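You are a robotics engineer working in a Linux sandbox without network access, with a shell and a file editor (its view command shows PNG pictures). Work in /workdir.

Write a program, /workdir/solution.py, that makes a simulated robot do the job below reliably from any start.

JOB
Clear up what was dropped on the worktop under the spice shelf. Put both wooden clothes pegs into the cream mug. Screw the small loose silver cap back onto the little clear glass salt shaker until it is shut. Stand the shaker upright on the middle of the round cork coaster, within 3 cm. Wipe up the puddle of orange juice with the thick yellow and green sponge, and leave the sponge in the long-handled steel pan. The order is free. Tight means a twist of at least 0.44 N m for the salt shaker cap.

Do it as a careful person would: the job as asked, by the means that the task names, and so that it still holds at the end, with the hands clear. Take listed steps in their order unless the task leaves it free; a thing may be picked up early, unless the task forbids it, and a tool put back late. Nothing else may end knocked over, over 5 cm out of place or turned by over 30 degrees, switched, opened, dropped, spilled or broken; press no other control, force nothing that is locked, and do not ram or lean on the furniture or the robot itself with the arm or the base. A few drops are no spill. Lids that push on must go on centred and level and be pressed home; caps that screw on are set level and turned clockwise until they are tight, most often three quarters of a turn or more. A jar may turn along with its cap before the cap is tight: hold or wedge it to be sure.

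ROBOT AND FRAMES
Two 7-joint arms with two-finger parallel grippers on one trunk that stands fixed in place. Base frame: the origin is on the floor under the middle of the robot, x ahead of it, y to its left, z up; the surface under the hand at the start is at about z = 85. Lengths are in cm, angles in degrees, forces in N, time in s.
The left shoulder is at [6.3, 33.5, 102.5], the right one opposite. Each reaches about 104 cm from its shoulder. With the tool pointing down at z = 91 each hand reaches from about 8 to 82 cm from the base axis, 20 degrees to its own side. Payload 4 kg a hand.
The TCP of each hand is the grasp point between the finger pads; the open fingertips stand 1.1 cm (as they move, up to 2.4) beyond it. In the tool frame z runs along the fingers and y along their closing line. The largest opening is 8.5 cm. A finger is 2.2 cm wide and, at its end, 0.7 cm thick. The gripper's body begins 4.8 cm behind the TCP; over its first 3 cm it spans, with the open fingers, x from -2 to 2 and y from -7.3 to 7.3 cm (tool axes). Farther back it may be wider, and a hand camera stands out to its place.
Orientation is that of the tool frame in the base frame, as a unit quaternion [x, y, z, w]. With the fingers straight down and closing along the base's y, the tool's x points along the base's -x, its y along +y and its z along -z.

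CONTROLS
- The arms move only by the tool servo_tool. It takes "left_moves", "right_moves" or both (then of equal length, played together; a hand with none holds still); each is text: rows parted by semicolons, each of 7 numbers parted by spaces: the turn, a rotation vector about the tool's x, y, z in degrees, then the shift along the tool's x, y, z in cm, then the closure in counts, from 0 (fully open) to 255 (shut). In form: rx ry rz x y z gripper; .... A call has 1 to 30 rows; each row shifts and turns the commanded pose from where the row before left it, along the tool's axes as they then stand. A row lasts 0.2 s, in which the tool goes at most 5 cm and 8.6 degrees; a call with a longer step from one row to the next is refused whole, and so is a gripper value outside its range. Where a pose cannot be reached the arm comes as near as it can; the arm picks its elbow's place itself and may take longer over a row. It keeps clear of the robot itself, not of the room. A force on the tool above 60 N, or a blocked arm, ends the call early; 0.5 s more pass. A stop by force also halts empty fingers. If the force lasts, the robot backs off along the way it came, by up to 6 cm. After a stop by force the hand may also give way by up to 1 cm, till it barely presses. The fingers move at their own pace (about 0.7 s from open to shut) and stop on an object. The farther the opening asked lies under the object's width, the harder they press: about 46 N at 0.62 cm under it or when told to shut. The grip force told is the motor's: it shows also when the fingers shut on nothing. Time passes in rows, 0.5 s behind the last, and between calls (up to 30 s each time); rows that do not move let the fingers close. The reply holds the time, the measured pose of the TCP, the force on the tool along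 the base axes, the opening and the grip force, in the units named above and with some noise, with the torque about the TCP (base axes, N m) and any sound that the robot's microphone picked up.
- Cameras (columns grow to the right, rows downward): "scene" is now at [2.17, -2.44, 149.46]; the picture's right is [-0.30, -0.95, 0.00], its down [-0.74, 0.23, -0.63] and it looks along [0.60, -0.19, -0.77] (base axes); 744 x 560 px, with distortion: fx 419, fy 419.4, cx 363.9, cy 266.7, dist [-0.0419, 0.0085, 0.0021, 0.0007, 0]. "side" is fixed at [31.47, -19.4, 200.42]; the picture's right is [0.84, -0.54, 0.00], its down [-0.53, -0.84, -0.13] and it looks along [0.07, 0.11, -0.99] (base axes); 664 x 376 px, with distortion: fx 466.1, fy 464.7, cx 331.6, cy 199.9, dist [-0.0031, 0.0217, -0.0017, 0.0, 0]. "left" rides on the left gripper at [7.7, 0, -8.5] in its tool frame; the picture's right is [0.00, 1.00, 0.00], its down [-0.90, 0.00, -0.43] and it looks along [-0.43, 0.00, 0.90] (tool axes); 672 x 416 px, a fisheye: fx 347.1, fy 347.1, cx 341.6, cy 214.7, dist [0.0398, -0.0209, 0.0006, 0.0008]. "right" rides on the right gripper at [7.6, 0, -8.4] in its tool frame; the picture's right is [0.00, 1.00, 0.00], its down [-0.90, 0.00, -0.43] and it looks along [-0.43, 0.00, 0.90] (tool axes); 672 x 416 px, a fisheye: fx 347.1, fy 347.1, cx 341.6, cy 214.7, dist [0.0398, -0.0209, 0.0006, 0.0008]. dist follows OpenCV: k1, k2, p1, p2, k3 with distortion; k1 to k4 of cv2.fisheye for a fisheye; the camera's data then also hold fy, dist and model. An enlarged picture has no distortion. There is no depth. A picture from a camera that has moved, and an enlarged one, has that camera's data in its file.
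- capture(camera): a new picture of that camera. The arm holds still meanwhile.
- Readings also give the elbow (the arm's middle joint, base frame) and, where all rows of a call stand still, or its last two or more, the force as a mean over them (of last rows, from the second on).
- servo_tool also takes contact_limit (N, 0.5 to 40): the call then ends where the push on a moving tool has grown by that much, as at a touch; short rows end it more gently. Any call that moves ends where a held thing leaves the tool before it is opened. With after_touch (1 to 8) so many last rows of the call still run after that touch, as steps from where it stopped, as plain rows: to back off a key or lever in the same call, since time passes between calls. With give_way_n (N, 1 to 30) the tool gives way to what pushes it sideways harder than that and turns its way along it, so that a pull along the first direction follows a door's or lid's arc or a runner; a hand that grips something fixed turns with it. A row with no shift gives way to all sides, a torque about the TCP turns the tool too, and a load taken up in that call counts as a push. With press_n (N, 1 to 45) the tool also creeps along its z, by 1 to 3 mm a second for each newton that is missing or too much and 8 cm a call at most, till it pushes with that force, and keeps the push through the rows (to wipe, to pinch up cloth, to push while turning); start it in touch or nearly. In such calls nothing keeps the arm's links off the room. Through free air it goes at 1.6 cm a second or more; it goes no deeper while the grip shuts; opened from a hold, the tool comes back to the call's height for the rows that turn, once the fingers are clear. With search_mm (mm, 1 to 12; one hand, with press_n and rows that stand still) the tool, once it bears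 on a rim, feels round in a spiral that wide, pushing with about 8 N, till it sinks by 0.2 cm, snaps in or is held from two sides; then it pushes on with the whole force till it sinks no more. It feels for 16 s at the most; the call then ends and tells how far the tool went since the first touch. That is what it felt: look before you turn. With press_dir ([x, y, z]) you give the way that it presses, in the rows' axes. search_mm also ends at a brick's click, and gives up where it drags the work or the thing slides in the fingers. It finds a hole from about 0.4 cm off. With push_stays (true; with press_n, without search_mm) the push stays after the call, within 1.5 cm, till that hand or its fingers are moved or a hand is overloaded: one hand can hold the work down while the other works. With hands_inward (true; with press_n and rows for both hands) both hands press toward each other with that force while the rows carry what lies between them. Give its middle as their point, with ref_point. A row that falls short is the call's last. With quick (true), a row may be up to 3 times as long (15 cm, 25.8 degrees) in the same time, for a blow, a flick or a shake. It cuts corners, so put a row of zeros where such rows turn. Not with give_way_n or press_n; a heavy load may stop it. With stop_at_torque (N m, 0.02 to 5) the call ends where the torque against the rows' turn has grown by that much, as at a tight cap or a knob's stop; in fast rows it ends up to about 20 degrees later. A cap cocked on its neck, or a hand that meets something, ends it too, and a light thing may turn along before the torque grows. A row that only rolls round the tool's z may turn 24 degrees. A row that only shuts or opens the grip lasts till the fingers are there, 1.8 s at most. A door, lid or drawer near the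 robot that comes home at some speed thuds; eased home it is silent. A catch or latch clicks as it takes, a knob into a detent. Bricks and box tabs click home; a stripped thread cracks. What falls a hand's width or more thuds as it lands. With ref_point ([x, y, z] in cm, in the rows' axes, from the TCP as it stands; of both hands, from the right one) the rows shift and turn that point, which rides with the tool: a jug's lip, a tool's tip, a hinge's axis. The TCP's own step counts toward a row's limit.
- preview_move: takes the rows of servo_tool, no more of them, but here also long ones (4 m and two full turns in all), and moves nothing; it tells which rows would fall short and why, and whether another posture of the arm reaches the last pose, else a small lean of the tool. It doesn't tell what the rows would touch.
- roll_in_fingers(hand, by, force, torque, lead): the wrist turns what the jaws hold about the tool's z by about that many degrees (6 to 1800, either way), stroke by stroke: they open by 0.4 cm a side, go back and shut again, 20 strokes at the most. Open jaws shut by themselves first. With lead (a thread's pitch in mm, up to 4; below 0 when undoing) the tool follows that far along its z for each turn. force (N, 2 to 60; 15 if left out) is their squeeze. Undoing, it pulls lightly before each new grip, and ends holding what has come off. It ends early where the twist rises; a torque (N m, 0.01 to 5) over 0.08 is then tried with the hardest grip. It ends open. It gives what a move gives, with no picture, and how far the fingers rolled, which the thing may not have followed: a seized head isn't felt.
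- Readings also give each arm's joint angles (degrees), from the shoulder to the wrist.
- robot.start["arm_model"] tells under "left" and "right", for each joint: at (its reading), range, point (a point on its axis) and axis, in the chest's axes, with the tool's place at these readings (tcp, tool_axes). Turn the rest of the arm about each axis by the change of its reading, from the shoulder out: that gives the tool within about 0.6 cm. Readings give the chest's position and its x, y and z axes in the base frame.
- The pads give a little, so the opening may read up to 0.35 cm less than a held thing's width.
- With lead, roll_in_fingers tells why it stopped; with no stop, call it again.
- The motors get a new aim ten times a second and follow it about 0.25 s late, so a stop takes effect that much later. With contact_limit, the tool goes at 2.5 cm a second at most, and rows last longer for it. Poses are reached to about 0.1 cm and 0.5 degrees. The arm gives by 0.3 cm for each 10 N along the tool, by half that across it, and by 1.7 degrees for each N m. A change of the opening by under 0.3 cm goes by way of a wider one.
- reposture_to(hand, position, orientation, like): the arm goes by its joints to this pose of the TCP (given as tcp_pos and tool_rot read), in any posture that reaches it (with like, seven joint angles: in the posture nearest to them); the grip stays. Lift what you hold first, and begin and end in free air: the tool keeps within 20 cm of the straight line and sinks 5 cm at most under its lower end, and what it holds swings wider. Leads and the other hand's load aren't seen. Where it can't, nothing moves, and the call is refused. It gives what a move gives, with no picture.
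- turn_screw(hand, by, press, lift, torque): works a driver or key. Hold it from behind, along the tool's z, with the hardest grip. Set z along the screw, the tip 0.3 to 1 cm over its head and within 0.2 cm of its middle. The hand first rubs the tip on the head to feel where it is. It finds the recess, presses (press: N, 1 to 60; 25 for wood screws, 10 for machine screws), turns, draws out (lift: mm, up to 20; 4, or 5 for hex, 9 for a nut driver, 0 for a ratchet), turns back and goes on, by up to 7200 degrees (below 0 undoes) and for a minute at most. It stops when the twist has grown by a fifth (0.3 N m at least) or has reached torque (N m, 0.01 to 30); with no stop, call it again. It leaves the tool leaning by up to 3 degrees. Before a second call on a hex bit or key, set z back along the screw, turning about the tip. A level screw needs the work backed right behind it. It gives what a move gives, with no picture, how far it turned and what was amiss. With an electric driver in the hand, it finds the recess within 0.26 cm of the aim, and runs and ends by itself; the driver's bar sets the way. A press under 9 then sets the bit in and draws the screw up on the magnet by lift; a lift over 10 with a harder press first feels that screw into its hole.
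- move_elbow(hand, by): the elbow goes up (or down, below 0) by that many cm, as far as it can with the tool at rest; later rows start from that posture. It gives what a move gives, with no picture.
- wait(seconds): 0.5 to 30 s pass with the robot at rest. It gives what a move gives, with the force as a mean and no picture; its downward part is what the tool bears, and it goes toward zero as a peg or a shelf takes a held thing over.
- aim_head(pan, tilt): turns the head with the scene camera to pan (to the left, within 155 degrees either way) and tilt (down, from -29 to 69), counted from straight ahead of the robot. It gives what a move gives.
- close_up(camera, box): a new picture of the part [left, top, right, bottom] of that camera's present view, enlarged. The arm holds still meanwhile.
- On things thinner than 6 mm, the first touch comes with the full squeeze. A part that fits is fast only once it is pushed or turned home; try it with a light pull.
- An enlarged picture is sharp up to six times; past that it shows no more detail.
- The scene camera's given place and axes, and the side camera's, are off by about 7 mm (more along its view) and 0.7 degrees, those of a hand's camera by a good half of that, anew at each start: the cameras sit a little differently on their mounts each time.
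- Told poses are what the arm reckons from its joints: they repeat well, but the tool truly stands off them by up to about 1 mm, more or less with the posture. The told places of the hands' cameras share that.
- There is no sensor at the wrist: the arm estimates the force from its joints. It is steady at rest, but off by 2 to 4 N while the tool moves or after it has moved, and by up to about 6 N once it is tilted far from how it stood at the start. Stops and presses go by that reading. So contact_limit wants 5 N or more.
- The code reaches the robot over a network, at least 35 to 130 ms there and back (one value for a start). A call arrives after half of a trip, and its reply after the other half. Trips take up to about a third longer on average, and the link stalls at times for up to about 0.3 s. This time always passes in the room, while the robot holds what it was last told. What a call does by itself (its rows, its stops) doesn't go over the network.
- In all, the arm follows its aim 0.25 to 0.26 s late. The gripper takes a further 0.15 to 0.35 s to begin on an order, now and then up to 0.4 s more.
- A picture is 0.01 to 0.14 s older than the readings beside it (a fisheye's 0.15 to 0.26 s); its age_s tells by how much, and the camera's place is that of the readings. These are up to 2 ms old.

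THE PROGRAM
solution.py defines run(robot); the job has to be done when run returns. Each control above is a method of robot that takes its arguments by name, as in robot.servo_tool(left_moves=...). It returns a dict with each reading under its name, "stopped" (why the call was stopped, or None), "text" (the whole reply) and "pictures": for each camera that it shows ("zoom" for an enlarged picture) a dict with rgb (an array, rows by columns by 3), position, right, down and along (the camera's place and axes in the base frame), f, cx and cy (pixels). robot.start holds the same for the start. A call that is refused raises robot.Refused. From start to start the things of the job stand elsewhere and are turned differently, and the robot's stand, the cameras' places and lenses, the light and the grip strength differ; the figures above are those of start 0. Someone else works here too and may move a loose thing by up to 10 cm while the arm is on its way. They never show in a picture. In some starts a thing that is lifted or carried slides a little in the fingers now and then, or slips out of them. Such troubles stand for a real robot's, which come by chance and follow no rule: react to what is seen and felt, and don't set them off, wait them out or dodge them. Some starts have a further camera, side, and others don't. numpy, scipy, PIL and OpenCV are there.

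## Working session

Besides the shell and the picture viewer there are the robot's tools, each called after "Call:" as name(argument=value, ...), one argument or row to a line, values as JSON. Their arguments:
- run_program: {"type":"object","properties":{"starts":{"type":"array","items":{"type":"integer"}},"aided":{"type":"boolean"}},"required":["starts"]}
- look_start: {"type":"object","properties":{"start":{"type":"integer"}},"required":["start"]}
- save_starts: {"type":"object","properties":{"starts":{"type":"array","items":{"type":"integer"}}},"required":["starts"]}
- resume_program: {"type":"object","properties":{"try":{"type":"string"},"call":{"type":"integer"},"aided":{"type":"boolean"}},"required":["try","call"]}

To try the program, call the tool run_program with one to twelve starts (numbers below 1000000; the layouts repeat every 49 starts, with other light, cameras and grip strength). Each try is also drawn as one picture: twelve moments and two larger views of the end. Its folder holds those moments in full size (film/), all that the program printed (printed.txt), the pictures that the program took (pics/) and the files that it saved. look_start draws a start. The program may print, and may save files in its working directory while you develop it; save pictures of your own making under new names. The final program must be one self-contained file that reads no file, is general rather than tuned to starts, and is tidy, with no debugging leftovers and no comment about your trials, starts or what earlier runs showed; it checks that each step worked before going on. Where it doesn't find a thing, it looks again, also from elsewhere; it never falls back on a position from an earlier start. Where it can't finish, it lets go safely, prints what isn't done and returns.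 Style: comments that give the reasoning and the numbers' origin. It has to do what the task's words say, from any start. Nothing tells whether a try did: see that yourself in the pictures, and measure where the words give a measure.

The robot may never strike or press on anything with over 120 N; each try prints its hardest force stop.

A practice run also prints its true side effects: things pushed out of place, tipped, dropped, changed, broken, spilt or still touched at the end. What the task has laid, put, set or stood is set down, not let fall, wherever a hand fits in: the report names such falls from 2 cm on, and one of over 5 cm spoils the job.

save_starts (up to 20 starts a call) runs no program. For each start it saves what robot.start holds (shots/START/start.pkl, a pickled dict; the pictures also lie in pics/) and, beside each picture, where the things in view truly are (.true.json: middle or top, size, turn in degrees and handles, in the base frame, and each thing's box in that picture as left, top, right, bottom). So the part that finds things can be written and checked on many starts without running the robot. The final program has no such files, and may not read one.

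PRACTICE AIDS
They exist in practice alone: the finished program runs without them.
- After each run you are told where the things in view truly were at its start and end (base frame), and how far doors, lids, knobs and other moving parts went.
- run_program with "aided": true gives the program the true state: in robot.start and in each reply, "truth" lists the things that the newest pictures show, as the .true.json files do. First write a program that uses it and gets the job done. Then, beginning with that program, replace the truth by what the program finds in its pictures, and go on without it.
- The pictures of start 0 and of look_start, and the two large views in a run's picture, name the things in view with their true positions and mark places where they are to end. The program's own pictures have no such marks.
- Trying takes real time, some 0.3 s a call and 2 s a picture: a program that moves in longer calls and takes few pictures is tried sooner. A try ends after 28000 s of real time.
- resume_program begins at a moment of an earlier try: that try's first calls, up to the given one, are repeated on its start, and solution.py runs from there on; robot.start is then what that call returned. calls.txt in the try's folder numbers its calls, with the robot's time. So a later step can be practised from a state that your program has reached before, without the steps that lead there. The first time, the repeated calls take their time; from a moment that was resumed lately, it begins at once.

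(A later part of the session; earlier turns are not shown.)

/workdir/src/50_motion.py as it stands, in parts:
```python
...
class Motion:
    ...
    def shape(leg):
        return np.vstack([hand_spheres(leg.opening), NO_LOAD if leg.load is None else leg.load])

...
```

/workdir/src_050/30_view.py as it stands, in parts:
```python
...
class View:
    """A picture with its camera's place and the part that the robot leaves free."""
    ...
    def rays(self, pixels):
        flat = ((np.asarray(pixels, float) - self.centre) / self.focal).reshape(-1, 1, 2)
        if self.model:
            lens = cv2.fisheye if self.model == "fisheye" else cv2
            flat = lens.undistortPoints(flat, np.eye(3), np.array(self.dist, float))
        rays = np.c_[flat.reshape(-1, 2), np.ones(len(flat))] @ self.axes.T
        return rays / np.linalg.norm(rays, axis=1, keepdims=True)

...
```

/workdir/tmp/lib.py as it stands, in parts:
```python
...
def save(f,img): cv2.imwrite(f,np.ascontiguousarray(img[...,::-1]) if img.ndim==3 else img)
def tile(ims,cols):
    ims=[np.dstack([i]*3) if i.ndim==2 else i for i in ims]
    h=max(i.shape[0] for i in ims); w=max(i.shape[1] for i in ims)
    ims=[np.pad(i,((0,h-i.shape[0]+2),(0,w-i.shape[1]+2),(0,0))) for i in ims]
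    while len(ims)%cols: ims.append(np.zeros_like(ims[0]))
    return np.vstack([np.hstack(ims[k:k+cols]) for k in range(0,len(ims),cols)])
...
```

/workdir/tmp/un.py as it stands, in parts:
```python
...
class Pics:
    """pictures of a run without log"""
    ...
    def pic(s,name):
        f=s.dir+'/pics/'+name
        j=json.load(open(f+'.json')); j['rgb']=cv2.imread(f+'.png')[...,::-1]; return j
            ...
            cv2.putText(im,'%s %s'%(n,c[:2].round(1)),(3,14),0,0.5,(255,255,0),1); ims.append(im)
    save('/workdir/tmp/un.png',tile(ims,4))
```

View /workdir/tmp/ba.png

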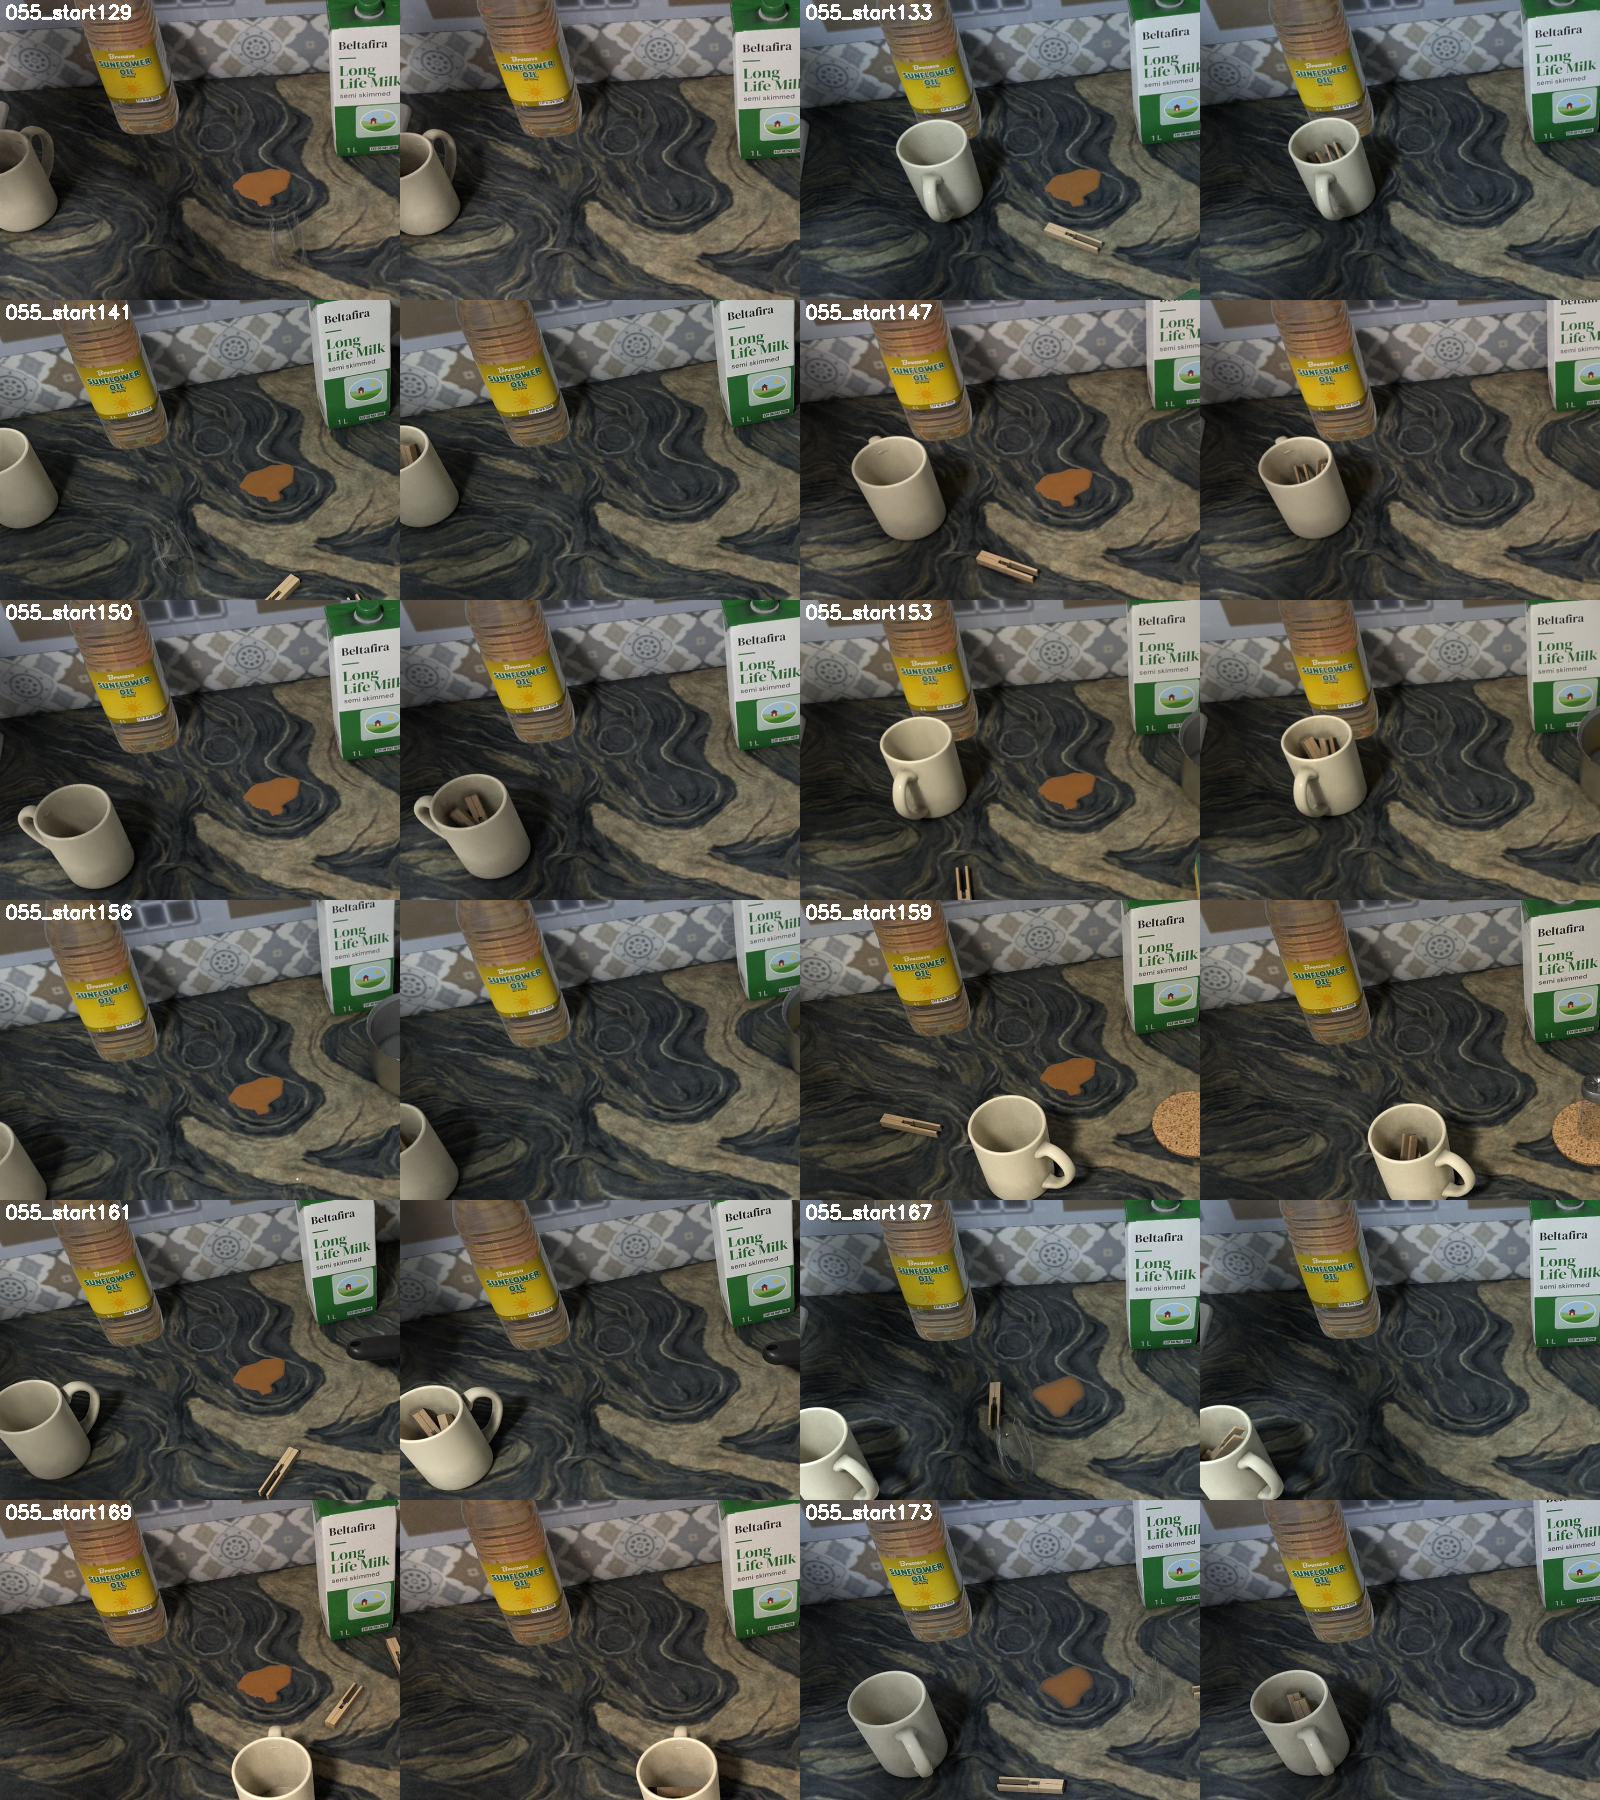

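View /workdir/runs/055_start147/film.png

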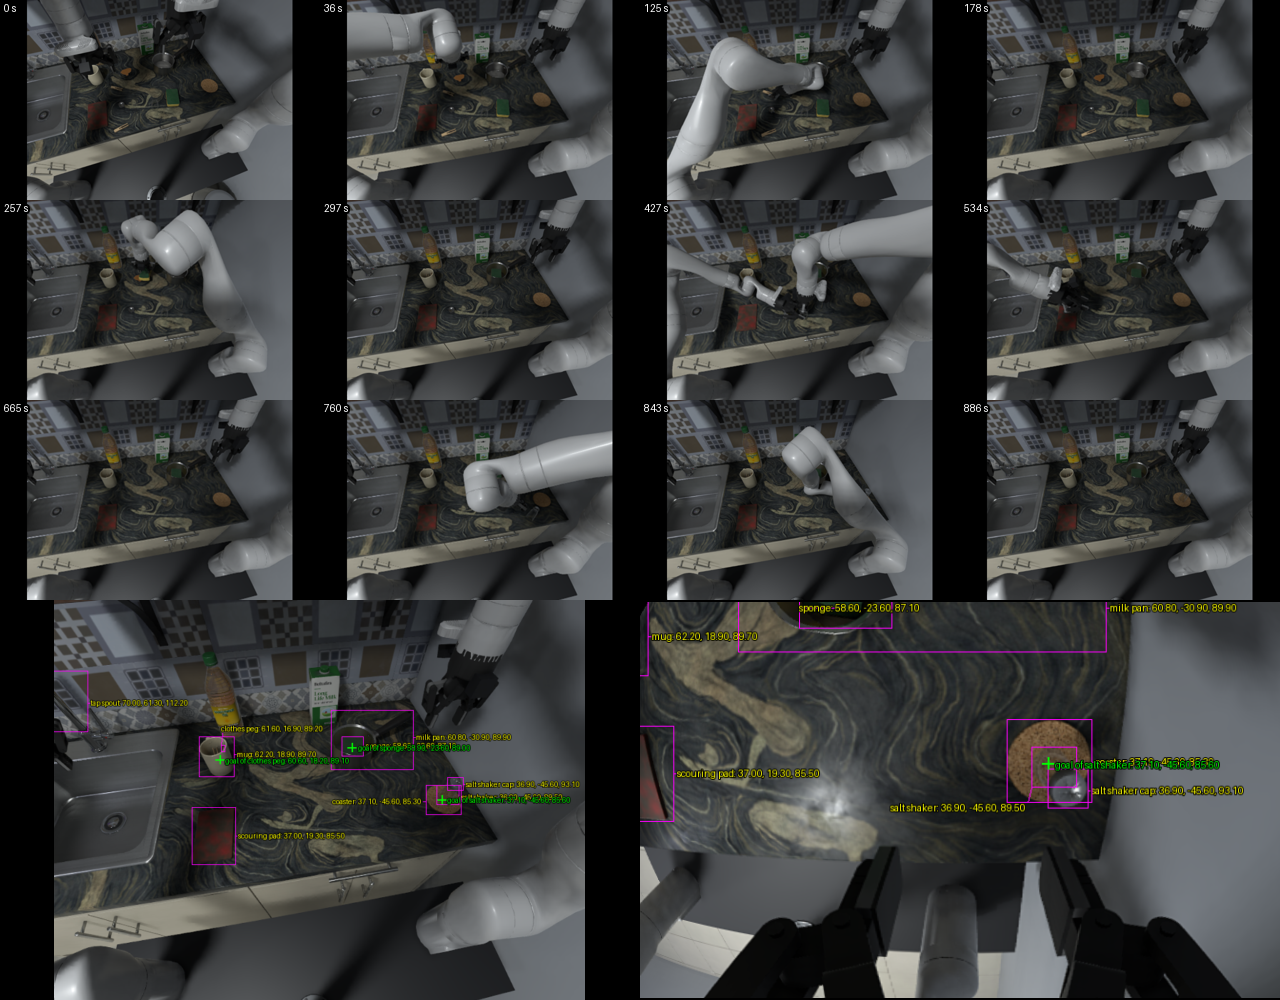

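```bash
cd /workdir; export OMP_NUM_THREADS=1; awk 'NR>235 && NR<480' runs/055_start147/calls.txt | cut -c1-110 | grep -v close_up | head -150; ls runs/055_start147/pics/*.png | wc -l
```

```text
236 491.0 s servo_tool
237 491.0 s capture
238 493.6 s servo_tool
239 495.4 s servo_tool
240 495.5 s capture
241 496.9 s servo_tool
242 496.9 s capture
243 498.3 s servo_tool
244 498.4 s capture
245 500.8 s servo_tool
246 500.8 s capture
247 502.2 s servo_tool
248 502.3 s capture
249 503.7 s servo_tool
250 503.7 s capture
251 507.1 s reposture_to
252 510.1 s servo_tool
253 525.1 s servo_tool
254 525.2 s capture
255 526.3 s servo_tool
256 530.0 s servo_tool
257 534.1 s servo_tool
258 534.1 s capture
259 538.2 s servo_tool
260 540.0 s reposture_to
261 541.0 s servo_tool
262 544.5 s servo_tool
263 544.6 s capture
264 548.2 s servo_tool
265 549.1 s servo_tool
266 554.8 s servo_tool
267 554.8 s capture
268 555.9 s servo_tool
269 561.5 s servo_tool
270 564.8 s servo_tool
271 564.9 s capture
272 568.2 s servo_tool
273 569.2 s servo_tool
274 571.3 s servo_tool
275 571.3 s capture
276 573.7 s servo_tool
277 574.7 s servo_tool
308 611.8 s servo_tool
309 611.9 s capture
311 613.3 s servo_tool
312 616.9 s servo_tool
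313 620.9 s servo_tool
314 621.0 s capture
316 625.5 s servo_tool
317 626.4 s servo_tool
318 629.3 s servo_tool
319 629.3 s capture
321 632.6 s servo_tool
322 633.5 s servo_tool
323 636.9 s servo_tool
324 637.0 s capture
326 638.3 s servo_tool
327 641.7 s servo_tool
328 644.9 s servo_tool
329 644.9 s capture
331 648.5 s servo_tool
332 649.5 s servo_tool
333 652.3 s servo_tool
334 652.4 s capture
336 655.5 s servo_tool
337 656.5 s servo_tool
338 659.9 s servo_tool
339 659.9 s capture
341 661.3 s servo_tool
342 664.7 s servo_tool
343 667.9 s servo_tool
344 667.9 s capture
346 671.5 s servo_tool
347 672.5 s servo_tool
348 676.2 s servo_tool
349 676.2 s capture
351 677.6 s servo_tool
352 681.1 s servo_tool
353 685.2 s servo_tool
354 685.2 s capture
356 689.6 s servo_tool
357 690.6 s servo_tool
358 692.6 s servo_tool
359 698.7 s servo_tool
360 698.8 s capture
361 698.8 s capture
364 701.4 s servo_tool
365 704.9 s servo_tool
366 706.8 s servo_tool
367 708.1 s servo_tool
368 711.6 s servo_tool
369 714.8 s servo_tool
370 715.7 s servo_tool
371 719.3 s servo_tool
372 719.3 s capture
379 721.0 s servo_tool
380 721.1 s capture
381 722.5 s servo_tool
382 722.5 s capture
383 723.9 s servo_tool
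384 724.0 s capture
385 726.4 s servo_tool
386 726.4 s capture
387 727.9 s servo_tool
388 727.9 s capture
389 729.3 s servo_tool
390 729.4 s capture
391 731.6 s servo_tool
392 733.8 s servo_tool
393 733.8 s capture
394 735.2 s servo_tool
395 735.2 s capture
396 736.8 s servo_tool
397 736.8 s capture
398 739.1 s servo_tool
399 739.1 s capture
400 740.5 s servo_tool
401 740.6 s capture
402 742.0 s servo_tool
403 742.0 s capture
404 745.7 s servo_tool
405 760.1 s servo_tool
406 760.1 s capture
407 761.2 s servo_tool
408 764.7 s servo_tool
409 767.1 s servo_tool
410 767.1 s capture
411 768.2 s servo_tool
412 770.6 s servo_tool
413 774.4 s servo_tool
414 774.4 s capture
415 775.5 s servo_tool
416 779.3 s servo_tool
417 781.5 s servo_tool
418 781.5 s capture
419 783.8 s servo_tool
420 784.8 s servo_tool
423 791.0 s servo_tool
424 791.0 s capture
426 792.4 s servo_tool
427 796.2 s servo_tool
428 800.0 s servo_tool
429 800.0 s capture
430 801.1 s servo_tool
431 804.9 s servo_tool
432 808.7 s servo_tool
433 808.8 s capture
434 809.8 s servo_tool
435 813.6 s servo_tool
436 817.5 s servo_tool
212
```

```bash
cd /workdir/tmp; export OMP_NUM_THREADS=1; python3 - <<'EOF'
from un import *
P=Pics('055_start147')
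print(P.names)
EOF
```

```text
['000_scene', '000_left', '000_right', '000_side', '007_scene', '008_zoom', '009_zoom', '010_zoom', '011_zoom', '012_zoom', '013_zoom', '015_right', '017_right', '019_right', '022_right', '024_right', '026_right', '030_left', '032_left', '034_left', '037_left', '039_left', '041_left', '045_zoom', '047_zoom', '048_zoom', '049_zoom', '052_right', '053_zoom', '058_left', '059_zoom', '067_scene', '068_left', '069_zoom', '077_scene', '078_left', '081_left', '082_scene', '088_scene', '089_zoom', '093_scene', '094_right', '095_zoom', '102_scene', '103_right', '106_right', '107_scene', '112_scene', '113_zoom', '117_scene', '118_right', '119_zoom', '126_scene', '127_right', '136_scene', '137_right', '138_zoom', '140_scene', '141_right', '144_right', '145_scene', '151_scene', '152_zoom', '156_scene', '157_right', '158_zoom', '164_scene', '165_right', '166_zoom', '170_scene', '171_left', '172_zoom', '231_scene', '234_scene', '235_left', '244_scene', '245_zoom', '246_zoom', '247_zoom', '248_zoom', '249_zoom', '250_zoom', '252_right', '254_right', '256_right', '258_right', '260_right', '262_right', '265_left', '267_left', '269_left', '271_left', '273_left', '275_left', '280_right', '285_left', '290_left', '294_right', '299_left', '303_left', '306_zoom', '307_zoom', '308_zoom', '309_zoom', '310_zoom', '311_zoom', '312_zoom', '313_zoom', '314_zoom', '315_zoom', '316_zoom', '317_zoom', '318_zoom', '319_zoom', '320_zoom', '321_zoom', '322_zoom', '323_zoom', '324_zoom', '326_zoom', '327_zoom', '328_zoom', '329_zoom', '330_zoom', '331_zoom', '332_zoom', '333_zoom', '334_zoom', '335_zoom', '336_zoom', '338_right', '339_zoom', '343_left', '344_zoom', '349_left', '350_zoom', '354_right', '355_zoom', '359_left', '360_zoom', '364_left', '365_zoom', '369_right', '370_zoom',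 '375_left', '376_zoom', '380_right', '381_zoom', '385_left', '386_zoom', '391_scene', '392_right', '393_zoom', '394_zoom', '403_scene', '404_zoom', '405_zoom', '406_zoom', '407_zoom', '408_zoom', '409_zoom', '411_right', '413_right', '415_right', '417_right', '419_right', '421_right', '424_left', '426_left', '428_left', '430_left', '432_left', '434_left', '438_right', '442_right', '446_right', '450_left', '453_zoom', '454_zoom', '456_right', '457_zoom', '461_right', '466_right', '470_right', '471_zoom', '476_scene', '477_right', '478_zoom', '484_scene', '485_right', '488_right', '489_scene', '494_scene', '497_scene', '498_zoom', '499_zoom', '500_zoom', '501_zoom', '502_zoom', '503_zoom', '505_right', '507_right', '509_right', '511_right', '513_right', '515_right', '518_left', '520_left', '522_left', '524_left', '526_left', '528_left']
```

```bash
cd /workdir/tmp; export OMP_NUM_THREADS=1; python3 - <<'EOF'
from un import *
P=Pics('055_start147')
ims=[]
for n in ['015_right','235_left','252_right','280_right','339_zoom','344_zoom','350_zoom','355_zoom','370_zoom','381_zoom','386_zoom','392_right','393_zoom','457_zoom','471_zoom','477_right','478_zoom','485_right','505_right','515_right']:
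    p=P.pic(n); v=View('x',p,np.zeros((1,4))); im=cv2.resize(p['rgb'],(400,270),interpolation=cv2.INTER_AREA).astype(float); im=np.clip(im*90/im.mean(),0,255).astype(np.uint8).copy()
    r=v.rays(np.array(v.rgb.shape[1::-1])/2)[0]; c=v.position+r*(88-v.position[2])/r[2]
    cv2.putText(im,'%s %s'%(n,c[:2].round(1)),(3,14),0,0.5,(255,255,0),1); ims.append(im)
save('/workdir/tmp/un.png',tile(ims,4))
EOF
```

```text
(no output)
```

View /workdir/tmp/un.png

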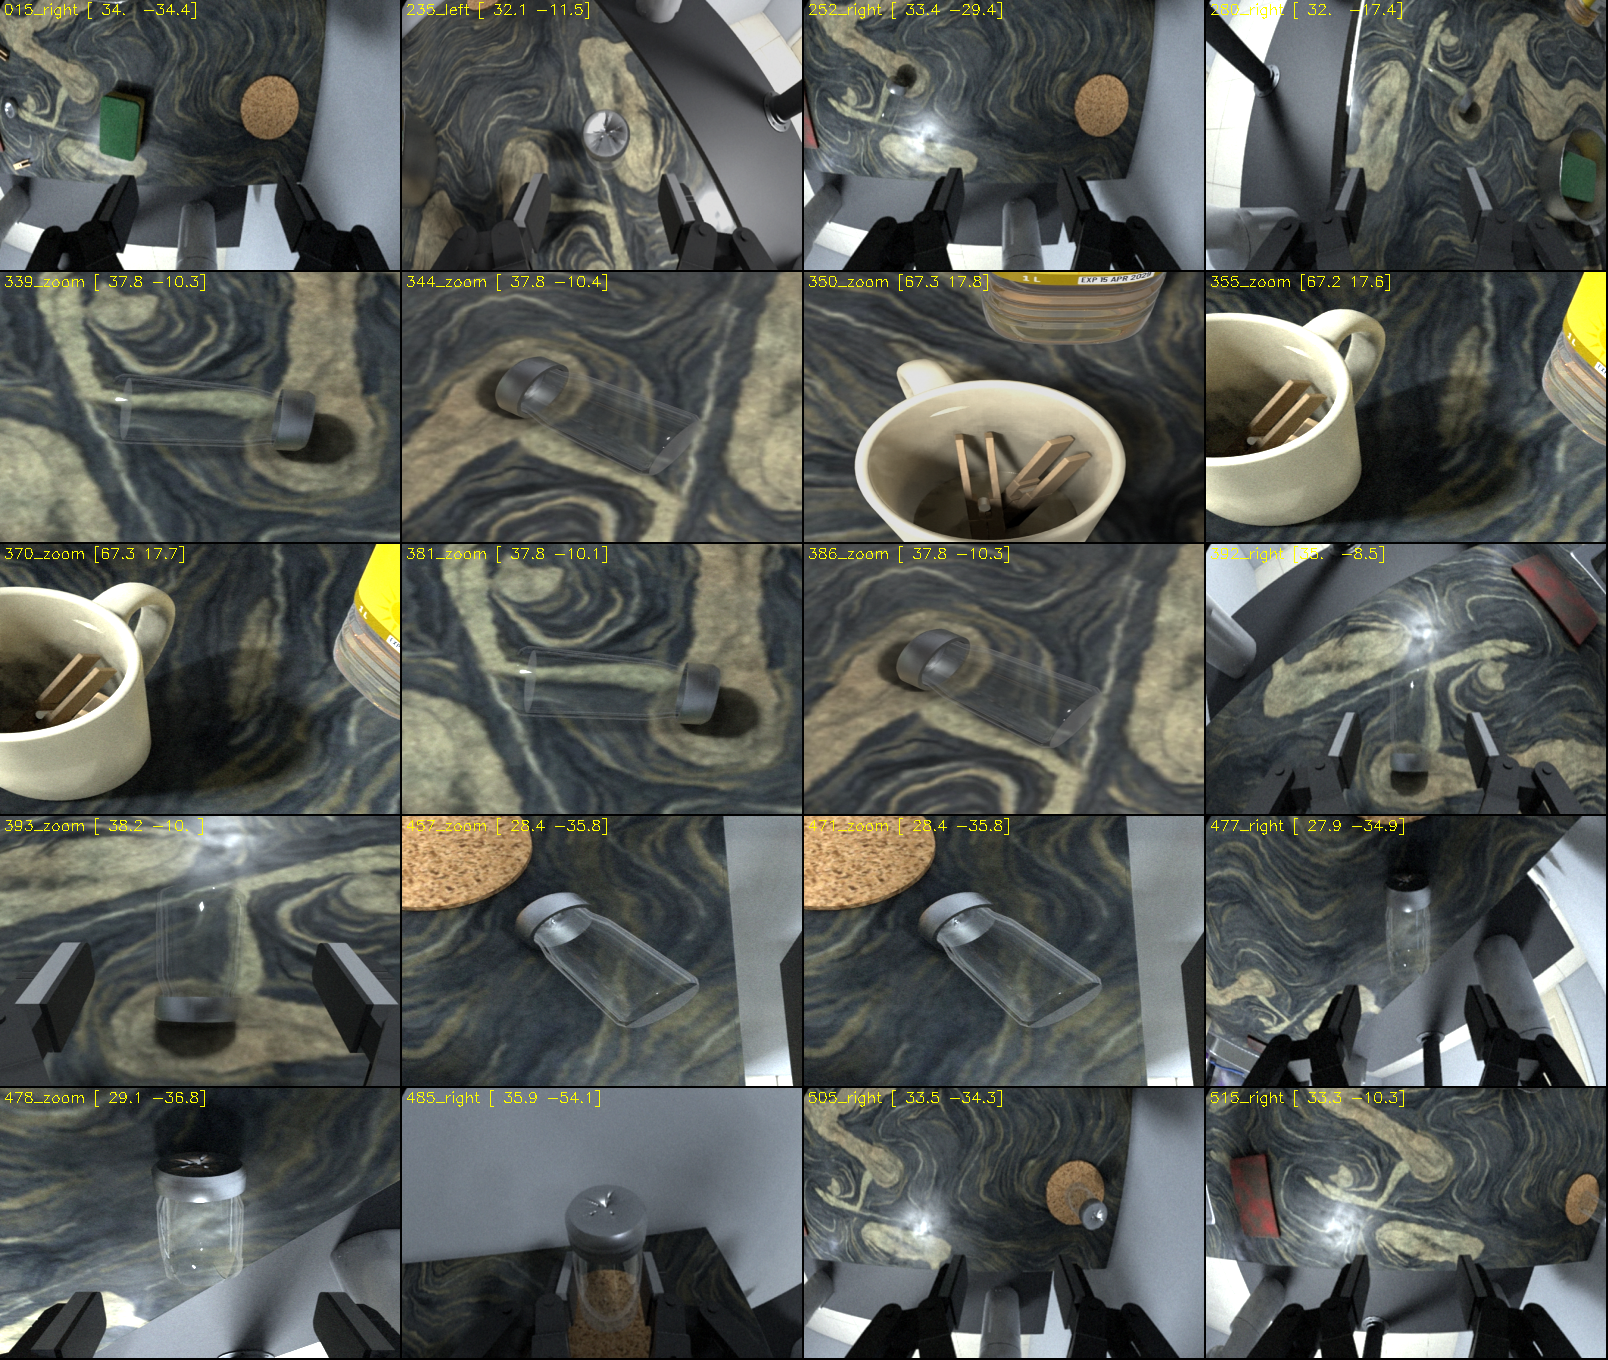

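Call:
run_program(
  starts=[197,200,203,206,209,211,213,215,217,219,220,223],
)

```text
start 197: the program ran to its end; ended at 526 s after 252 calls; force stops 0; side effects: none; picture: runs/056_start197/film.png
truly, at the start (base frame, cm): clothes peg middle [55.4, -4.5, 85.5], turned 137.0 degrees; mug middle [68.6, 23.3, 89.7], turned 92.0 degrees; clothes peg middle [29.5, -11.6, 85.5], turned 61.0 degrees; salt shaker middle [43.7, 10.5, 88.9], turned 104.0 degrees; coaster top [44.0, -44.3, 85.6], turned 127.0 degrees; sponge middle [58.2, -23.0, 86.6]; milk pan middle [74.7, -35.1, 89.9], turned -83.0 degrees; clothes peg leg middle [29.3, -10.7, 85.5], turned to -0.0 degrees (shut 0.0, open 11.0); salt shaker cap middle [37.3, 10.0, 85.7], turned -90.0 degrees; scouring pad middle [35.3, 23.0, 85.5], turned -2.0 degrees; lid middle [75.8, -14.0, 105.1], turned -90.0 degrees; clothes peg leg middle [54.4, -4.5, 85.5], turned to -0.0 degrees (shut 0.0, open 11.0); spice jar middle [73.7, -16.0, 137.2], turned -90.0 degrees; coaster middle [44.0, -44.3, 85.3], turned 127.0 degrees; spice jar middle [74.7, -25.0, 137.2], turned -50.0 degrees; jar lid middle [73.7, -16.0, 141.4], turned -90.0 degrees
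truly, at the end (base frame, cm): clothes peg middle [70.4, 22.0, 89.3], turned 26.0 degrees; mug middle [68.6, 23.3, 89.7], turned 92.0 degrees; clothes peg middle [69.4, 21.6, 89.2], turned 26.0 degrees; salt shaker middle [44.0, -44.2, 89.5], turned -30.0 degrees; coaster top [44.0, -44.3, 85.6], turned 127.0 degrees; sponge middle [73.9, -27.5, 87.1]; milk pan middle [74.7, -35.1, 89.9], turned -83.0 degrees; salt shaker cap middle [44.0, -44.2, 93.1], turned 167.0 degrees; coaster middle [44.0, -44.3, 85.3], turned 127.0 degrees; scouring pad middle [35.3, 23.0, 85.5], turned -2.0 degrees; tap spout middle [75.0, 61.3, 112.2], turned to 0.0 degrees (shut 0.0, open 60.0); clothes peg leg middle [69.3, 22.3, 89.9], turned to -0.0 degrees (shut 0.0, open 11.0); clothes peg leg middle [70.3, 22.7, 89.9], turned to -0.0 degrees (shut 0.0, open 11.0); lid middle [75.8, -14.0, 105.1], turned -90.0 degrees; spice jar middle [74.7, -25.0, 137.2], turned -50.0 degrees; spice bottle middle [74.7, 33.0, 139.0], turned -110.0 degrees
truly, parts that move: clothes peg leg turns from 0 (shut) to 11 (open) degrees: -0 at the start, -0 to -0 on the way, -0 at the end; clothes peg leg turns from 0 (shut) to 11 (open) degrees: -0 at the start, -0 to -0 on the way, -0 at the end; tap spout turns from 0 (shut) to 60 (open) degrees: 0 at the start, 0 to 0 on the way, 0 at the end; sink unit cupboard drawer slides from 0 (shut) to 475 (open) mm: 0 at the start, 0 to 0 on the way, 0 at the end; clothes peg leg turns from 0 (shut) to 11 (open) degrees: -0 at the start, -0 to -0 on the way, -0 at the end; clothes peg leg turns from 0 (shut) to 11 (open) degrees: -0 at the start, -0 to -0 on the way, -0 at the end; clothes peg leg turns from 0 (shut) to 11 (open) degrees: -0 at the start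, -0 to -0 on the way, -0 at the end; tap lever turns from 0 (shut) to 40 (open) degrees: 0 at the start, 0 to 0 on the way, 0 at the end
73 s: put the peg 1 into the mug.
142 s: put the peg 2 into the mug.
204 s: wipe up the juice and leave the sponge in the pan.
282 s: screw the cap onto the shaker.
447 s: stand the shaker on the coaster.
All done.

start 200: the program ran to its end; ended at 575 s after 303 calls; force stops 0; side effects: none; picture: runs/056_start200/film.png
truly, at the start (base frame, cm): clothes peg middle [57.8, 7.7, 85.5], turned -80.0 degrees; mug middle [52.5, 21.6, 89.7], turned 158.0 degrees; clothes peg middle [54.0, 4.2, 85.5], turned -107.0 degrees; salt shaker middle [46.3, 10.2, 88.9], turned -128.0 degrees; coaster top [32.6, -28.7, 85.6], turned 12.0 degrees; sponge middle [52.2, -19.6, 86.6]; milk pan middle [74.8, -42.6, 89.9], turned -11.0 degrees; coaster middle [32.6, -28.7, 85.3], turned 12.0 degrees; salt shaker cap middle [37.6, 10.0, 85.7], turned -90.0 degrees; lid middle [76.1, -14.0, 105.1], turned -90.0 degrees; scouring pad middle [35.6, 23.0, 85.5], turned -2.0 degrees; clothes peg leg middle [54.4, 3.3, 85.5], turned to -0.0 degrees (shut 0.0, open 11.0); spice jar middle [73.7, -16.0, 137.2], turned -90.0 degrees; long life milk carton middle [76.1, -14.0, 95.1], turned -90.0 degrees; spice jar middle [74.7, -25.0, 137.2], turned -50.0 degrees; jar lid middle [73.7, -16.0, 141.4], turned -90.0 degrees
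truly, at the end (base frame, cm): clothes peg middle [55.9, 21.2, 89.2], turned 20.0 degrees; mug middle [52.5, 21.6, 89.7], turned 158.0 degrees; clothes peg middle [54.8, 20.9, 89.2], turned 19.0 degrees; salt shaker middle [32.5, -28.8, 89.5], turned 137.0 degrees; coaster top [32.6, -28.7, 85.6], turned 12.0 degrees; sponge middle [67.7, -40.9, 87.1]; milk pan middle [74.8, -42.6, 89.9], turned -11.0 degrees; salt shaker cap middle [32.5, -28.8, 93.1], turned -18.0 degrees; coaster middle [32.6, -28.7, 85.3], turned 12.0 degrees; clothes peg leg middle [54.9, 21.6, 89.9], turned to -0.0 degrees (shut 0.0, open 11.0); clothes peg leg middle [55.9, 21.9, 89.9], turned to -0.0 degrees (shut 0.0, open 11.0); scouring pad middle [35.6, 23.0, 85.5], turned -2.0 degrees; tap spout middle [75.0, 61.3, 112.2], turned to 0.0 degrees (shut 0.0, open 60.0); lid middle [76.1, -14.0, 105.1], turned -90.0 degrees; spice bottle middle [74.7, 33.0, 139.0], turned -110.0 degrees; spice jar middle [74.7, -25.0, 137.2], turned -50.0 degrees
truly, parts that move: clothes peg leg turns from 0 (shut) to 11 (open) degrees: -0 at the start, -0 to -0 on the way, -0 at the end; tap spout turns from 0 (shut) to 60 (open) degrees: 0 at the start, 0 to 0 on the way, 0 at the end; sink unit cupboard drawer slides from 0 (shut) to 475 (open) mm: 0 at the start, 0 to 0 on the way, 0 at the end; clothes peg leg turns from 0 (shut) to 11 (open) degrees: -0 at the start, -0 to -0 on the way, -0 at the end; clothes peg leg turns from 0 (shut) to 11 (open) degrees: -0 at the start, -0 to -0 on the way, -0 at the end; clothes peg leg turns from 0 (shut) to 11 (open) degrees: -0 at the start, -0 to -0 on the way, -0 at the end; clothes peg leg turns from 0 (shut) to 11 (open) degrees: -0 at the start,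 -0 to -0 on the way, -0 at the end; clothes peg leg turns from 0 (shut) to 11 (open) degrees: -0 at the start, -0 to -0 on the way, -0 at the end
70 s: put the peg 1 into the mug.
126 s: put the peg 2 into the mug.
Trouble: the peg 2 is not in the right hand.
218 s: put the peg 1 into the mug.
278 s: wipe up the juice and leave the sponge in the pan.
352 s: screw the cap onto the shaker.
508 s: stand the shaker on the coaster.
All done.

start 203: the program ran to its end; ended at 525 s after 265 calls; force stops 0; side effects: none; picture: runs/056_start203/film.png
truly, at the start (base frame, cm): clothes peg middle [41.1, 1.5, 85.5], turned -6.0 degrees; mug middle [57.6, 24.1, 89.7], turned 168.0 degrees; clothes peg middle [30.0, 3.4, 85.5], turned -103.0 degrees; salt shaker middle [41.4, 7.0, 88.9], turned -108.0 degrees; coaster top [33.4, -22.3, 85.6], turned -91.0 degrees; sponge middle [31.1, -9.7, 86.6]; milk pan middle [63.0, -36.8, 89.9], turned -16.0 degrees; coaster middle [33.4, -22.3, 85.3], turned -91.0 degrees; salt shaker cap middle [34.8, 10.0, 85.7], turned -90.0 degrees; clothes peg leg middle [30.4, 2.6, 85.5], turned to -0.0 degrees (shut 0.0, open 11.0); clothes peg leg middle [41.9, 2.0, 85.5], turned to -0.0 degrees (shut 0.0, open 11.0); scouring pad middle [32.8, 23.0, 85.5], turned -2.0 degrees; spice jar middle [68.7, -16.0, 137.2], turned -90.0 degrees; lid middle [73.3, -14.0, 105.1], turned -90.0 degrees; spice jar middle [69.7, -25.0, 137.2], turned -50.0 degrees; jar lid middle [68.7, -16.0, 141.4], turned -90.0 degrees
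truly, at the end (base frame, cm): clothes peg middle [59.4, 23.5, 87.9], turned 27.0 degrees; mug middle [57.6, 24.1, 89.7], turned 168.0 degrees; clothes peg middle [59.4, 23.6, 89.1], turned 22.0 degrees; salt shaker middle [33.5, -22.3, 89.5], turned 136.0 degrees; coaster top [33.4, -22.3, 85.6], turned -91.0 degrees; sponge middle [55.7, -34.3, 87.1]; milk pan middle [63.0, -36.8, 89.9], turned -16.0 degrees; salt shaker cap middle [33.5, -22.3, 93.1], turned 12.0 degrees; coaster middle [33.4, -22.3, 85.3], turned -91.0 degrees; tap spout middle [70.0, 61.3, 112.2], turned to 0.0 degrees (shut 0.0, open 60.0); clothes peg leg middle [59.7, 24.4, 89.5], turned to -0.0 degrees (shut 0.0, open 11.0); clothes peg leg middle [59.7, 24.3, 88.3], turned to -0.0 degrees (shut 0.0, open 11.0); scouring pad middle [32.8, 23.0, 85.5], turned -2.0 degrees; spice jar middle [69.7, -25.0, 137.2], turned -50.0 degrees; spice bottle middle [69.7, 33.0, 139.0], turned -110.0 degrees; lid middle [73.3, -14.0, 105.1], turned -90.0 degrees
truly, parts that move: clothes peg leg turns from 0 (shut) to 11 (open) degrees: -0 at the start, -0 to -0 on the way, -0 at the end; clothes peg leg turns from 0 (shut) to 11 (open) degrees: -0 at the start, -0 to -0 on the way, -0 at the end; tap spout turns from 0 (shut) to 60 (open) degrees: 0 at the start, 0 to 0 on the way, 0 at the end; tap lever turns from 0 (shut) to 40 (open) degrees: 0 at the start, 0 to 0 on the way, 0 at the end; sink unit cupboard drawer slides from 0 (shut) to 475 (open) mm: 0 at the start, 0 to 0 on the way, 0 at the end; clothes peg leg turns from 0 (shut) to 11 (open) degrees: -0 at the start, -0 to -0 on the way, -0 at the end; clothes peg leg turns from 0 (shut) to 11 (open) degrees: -0 at the start, -0 to -0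 on the way, -0 at the end; clothes peg leg turns from 0 (shut) to 11 (open) degrees: -0 at the start, -0 to -0 on the way, -0 at the end
80 s: put the peg 1 into the mug.
138 s: put the peg 2 into the mug.
200 s: wipe up the juice and leave the sponge in the pan.
289 s: screw the cap onto the shaker.
450 s: stand the shaker on the coaster.
All done.

start 206: the program ran to its end; ended at 765 s after 384 calls; force stops 0; side effects: none; picture: runs/056_start206/film.png
truly, at the start (base frame, cm): clothes peg middle [69.0, 12.4, 85.5], turned 142.0 degrees; mug middle [56.3, 12.3, 89.7], turned 12.0 degrees; clothes peg middle [69.8, -23.3, 85.5], turned -66.0 degrees; salt shaker middle [27.1, -25.8, 88.9], turned 55.0 degrees; coaster top [47.3, -50.8, 85.6], turned -25.0 degrees; sponge middle [34.5, -10.9, 86.6]; milk pan middle [73.1, -43.3, 89.9], turned 39.0 degrees; spice bottle middle [69.7, -2.0, 139.0], turned -74.0 degrees; spice bottle middle [70.9, 5.5, 139.0], turned -83.0 degrees; spice bottle middle [69.7, 13.0, 139.0], turned -92.0 degrees; spice bottle middle [70.9, -9.5, 139.0], turned -65.0 degrees; lid middle [69.7, -2.0, 143.4], turned -74.0 degrees; lid middle [70.9, 5.5, 143.4], turned -83.0 degrees; lid middle [69.7, 13.0, 143.4], turned -92.0 degrees; spice bottle middle [70.9, 20.5, 139.0], turned -101.0 degrees; salt shaker cap middle [39.0, 1.4, 85.7], turned -90.0 degrees
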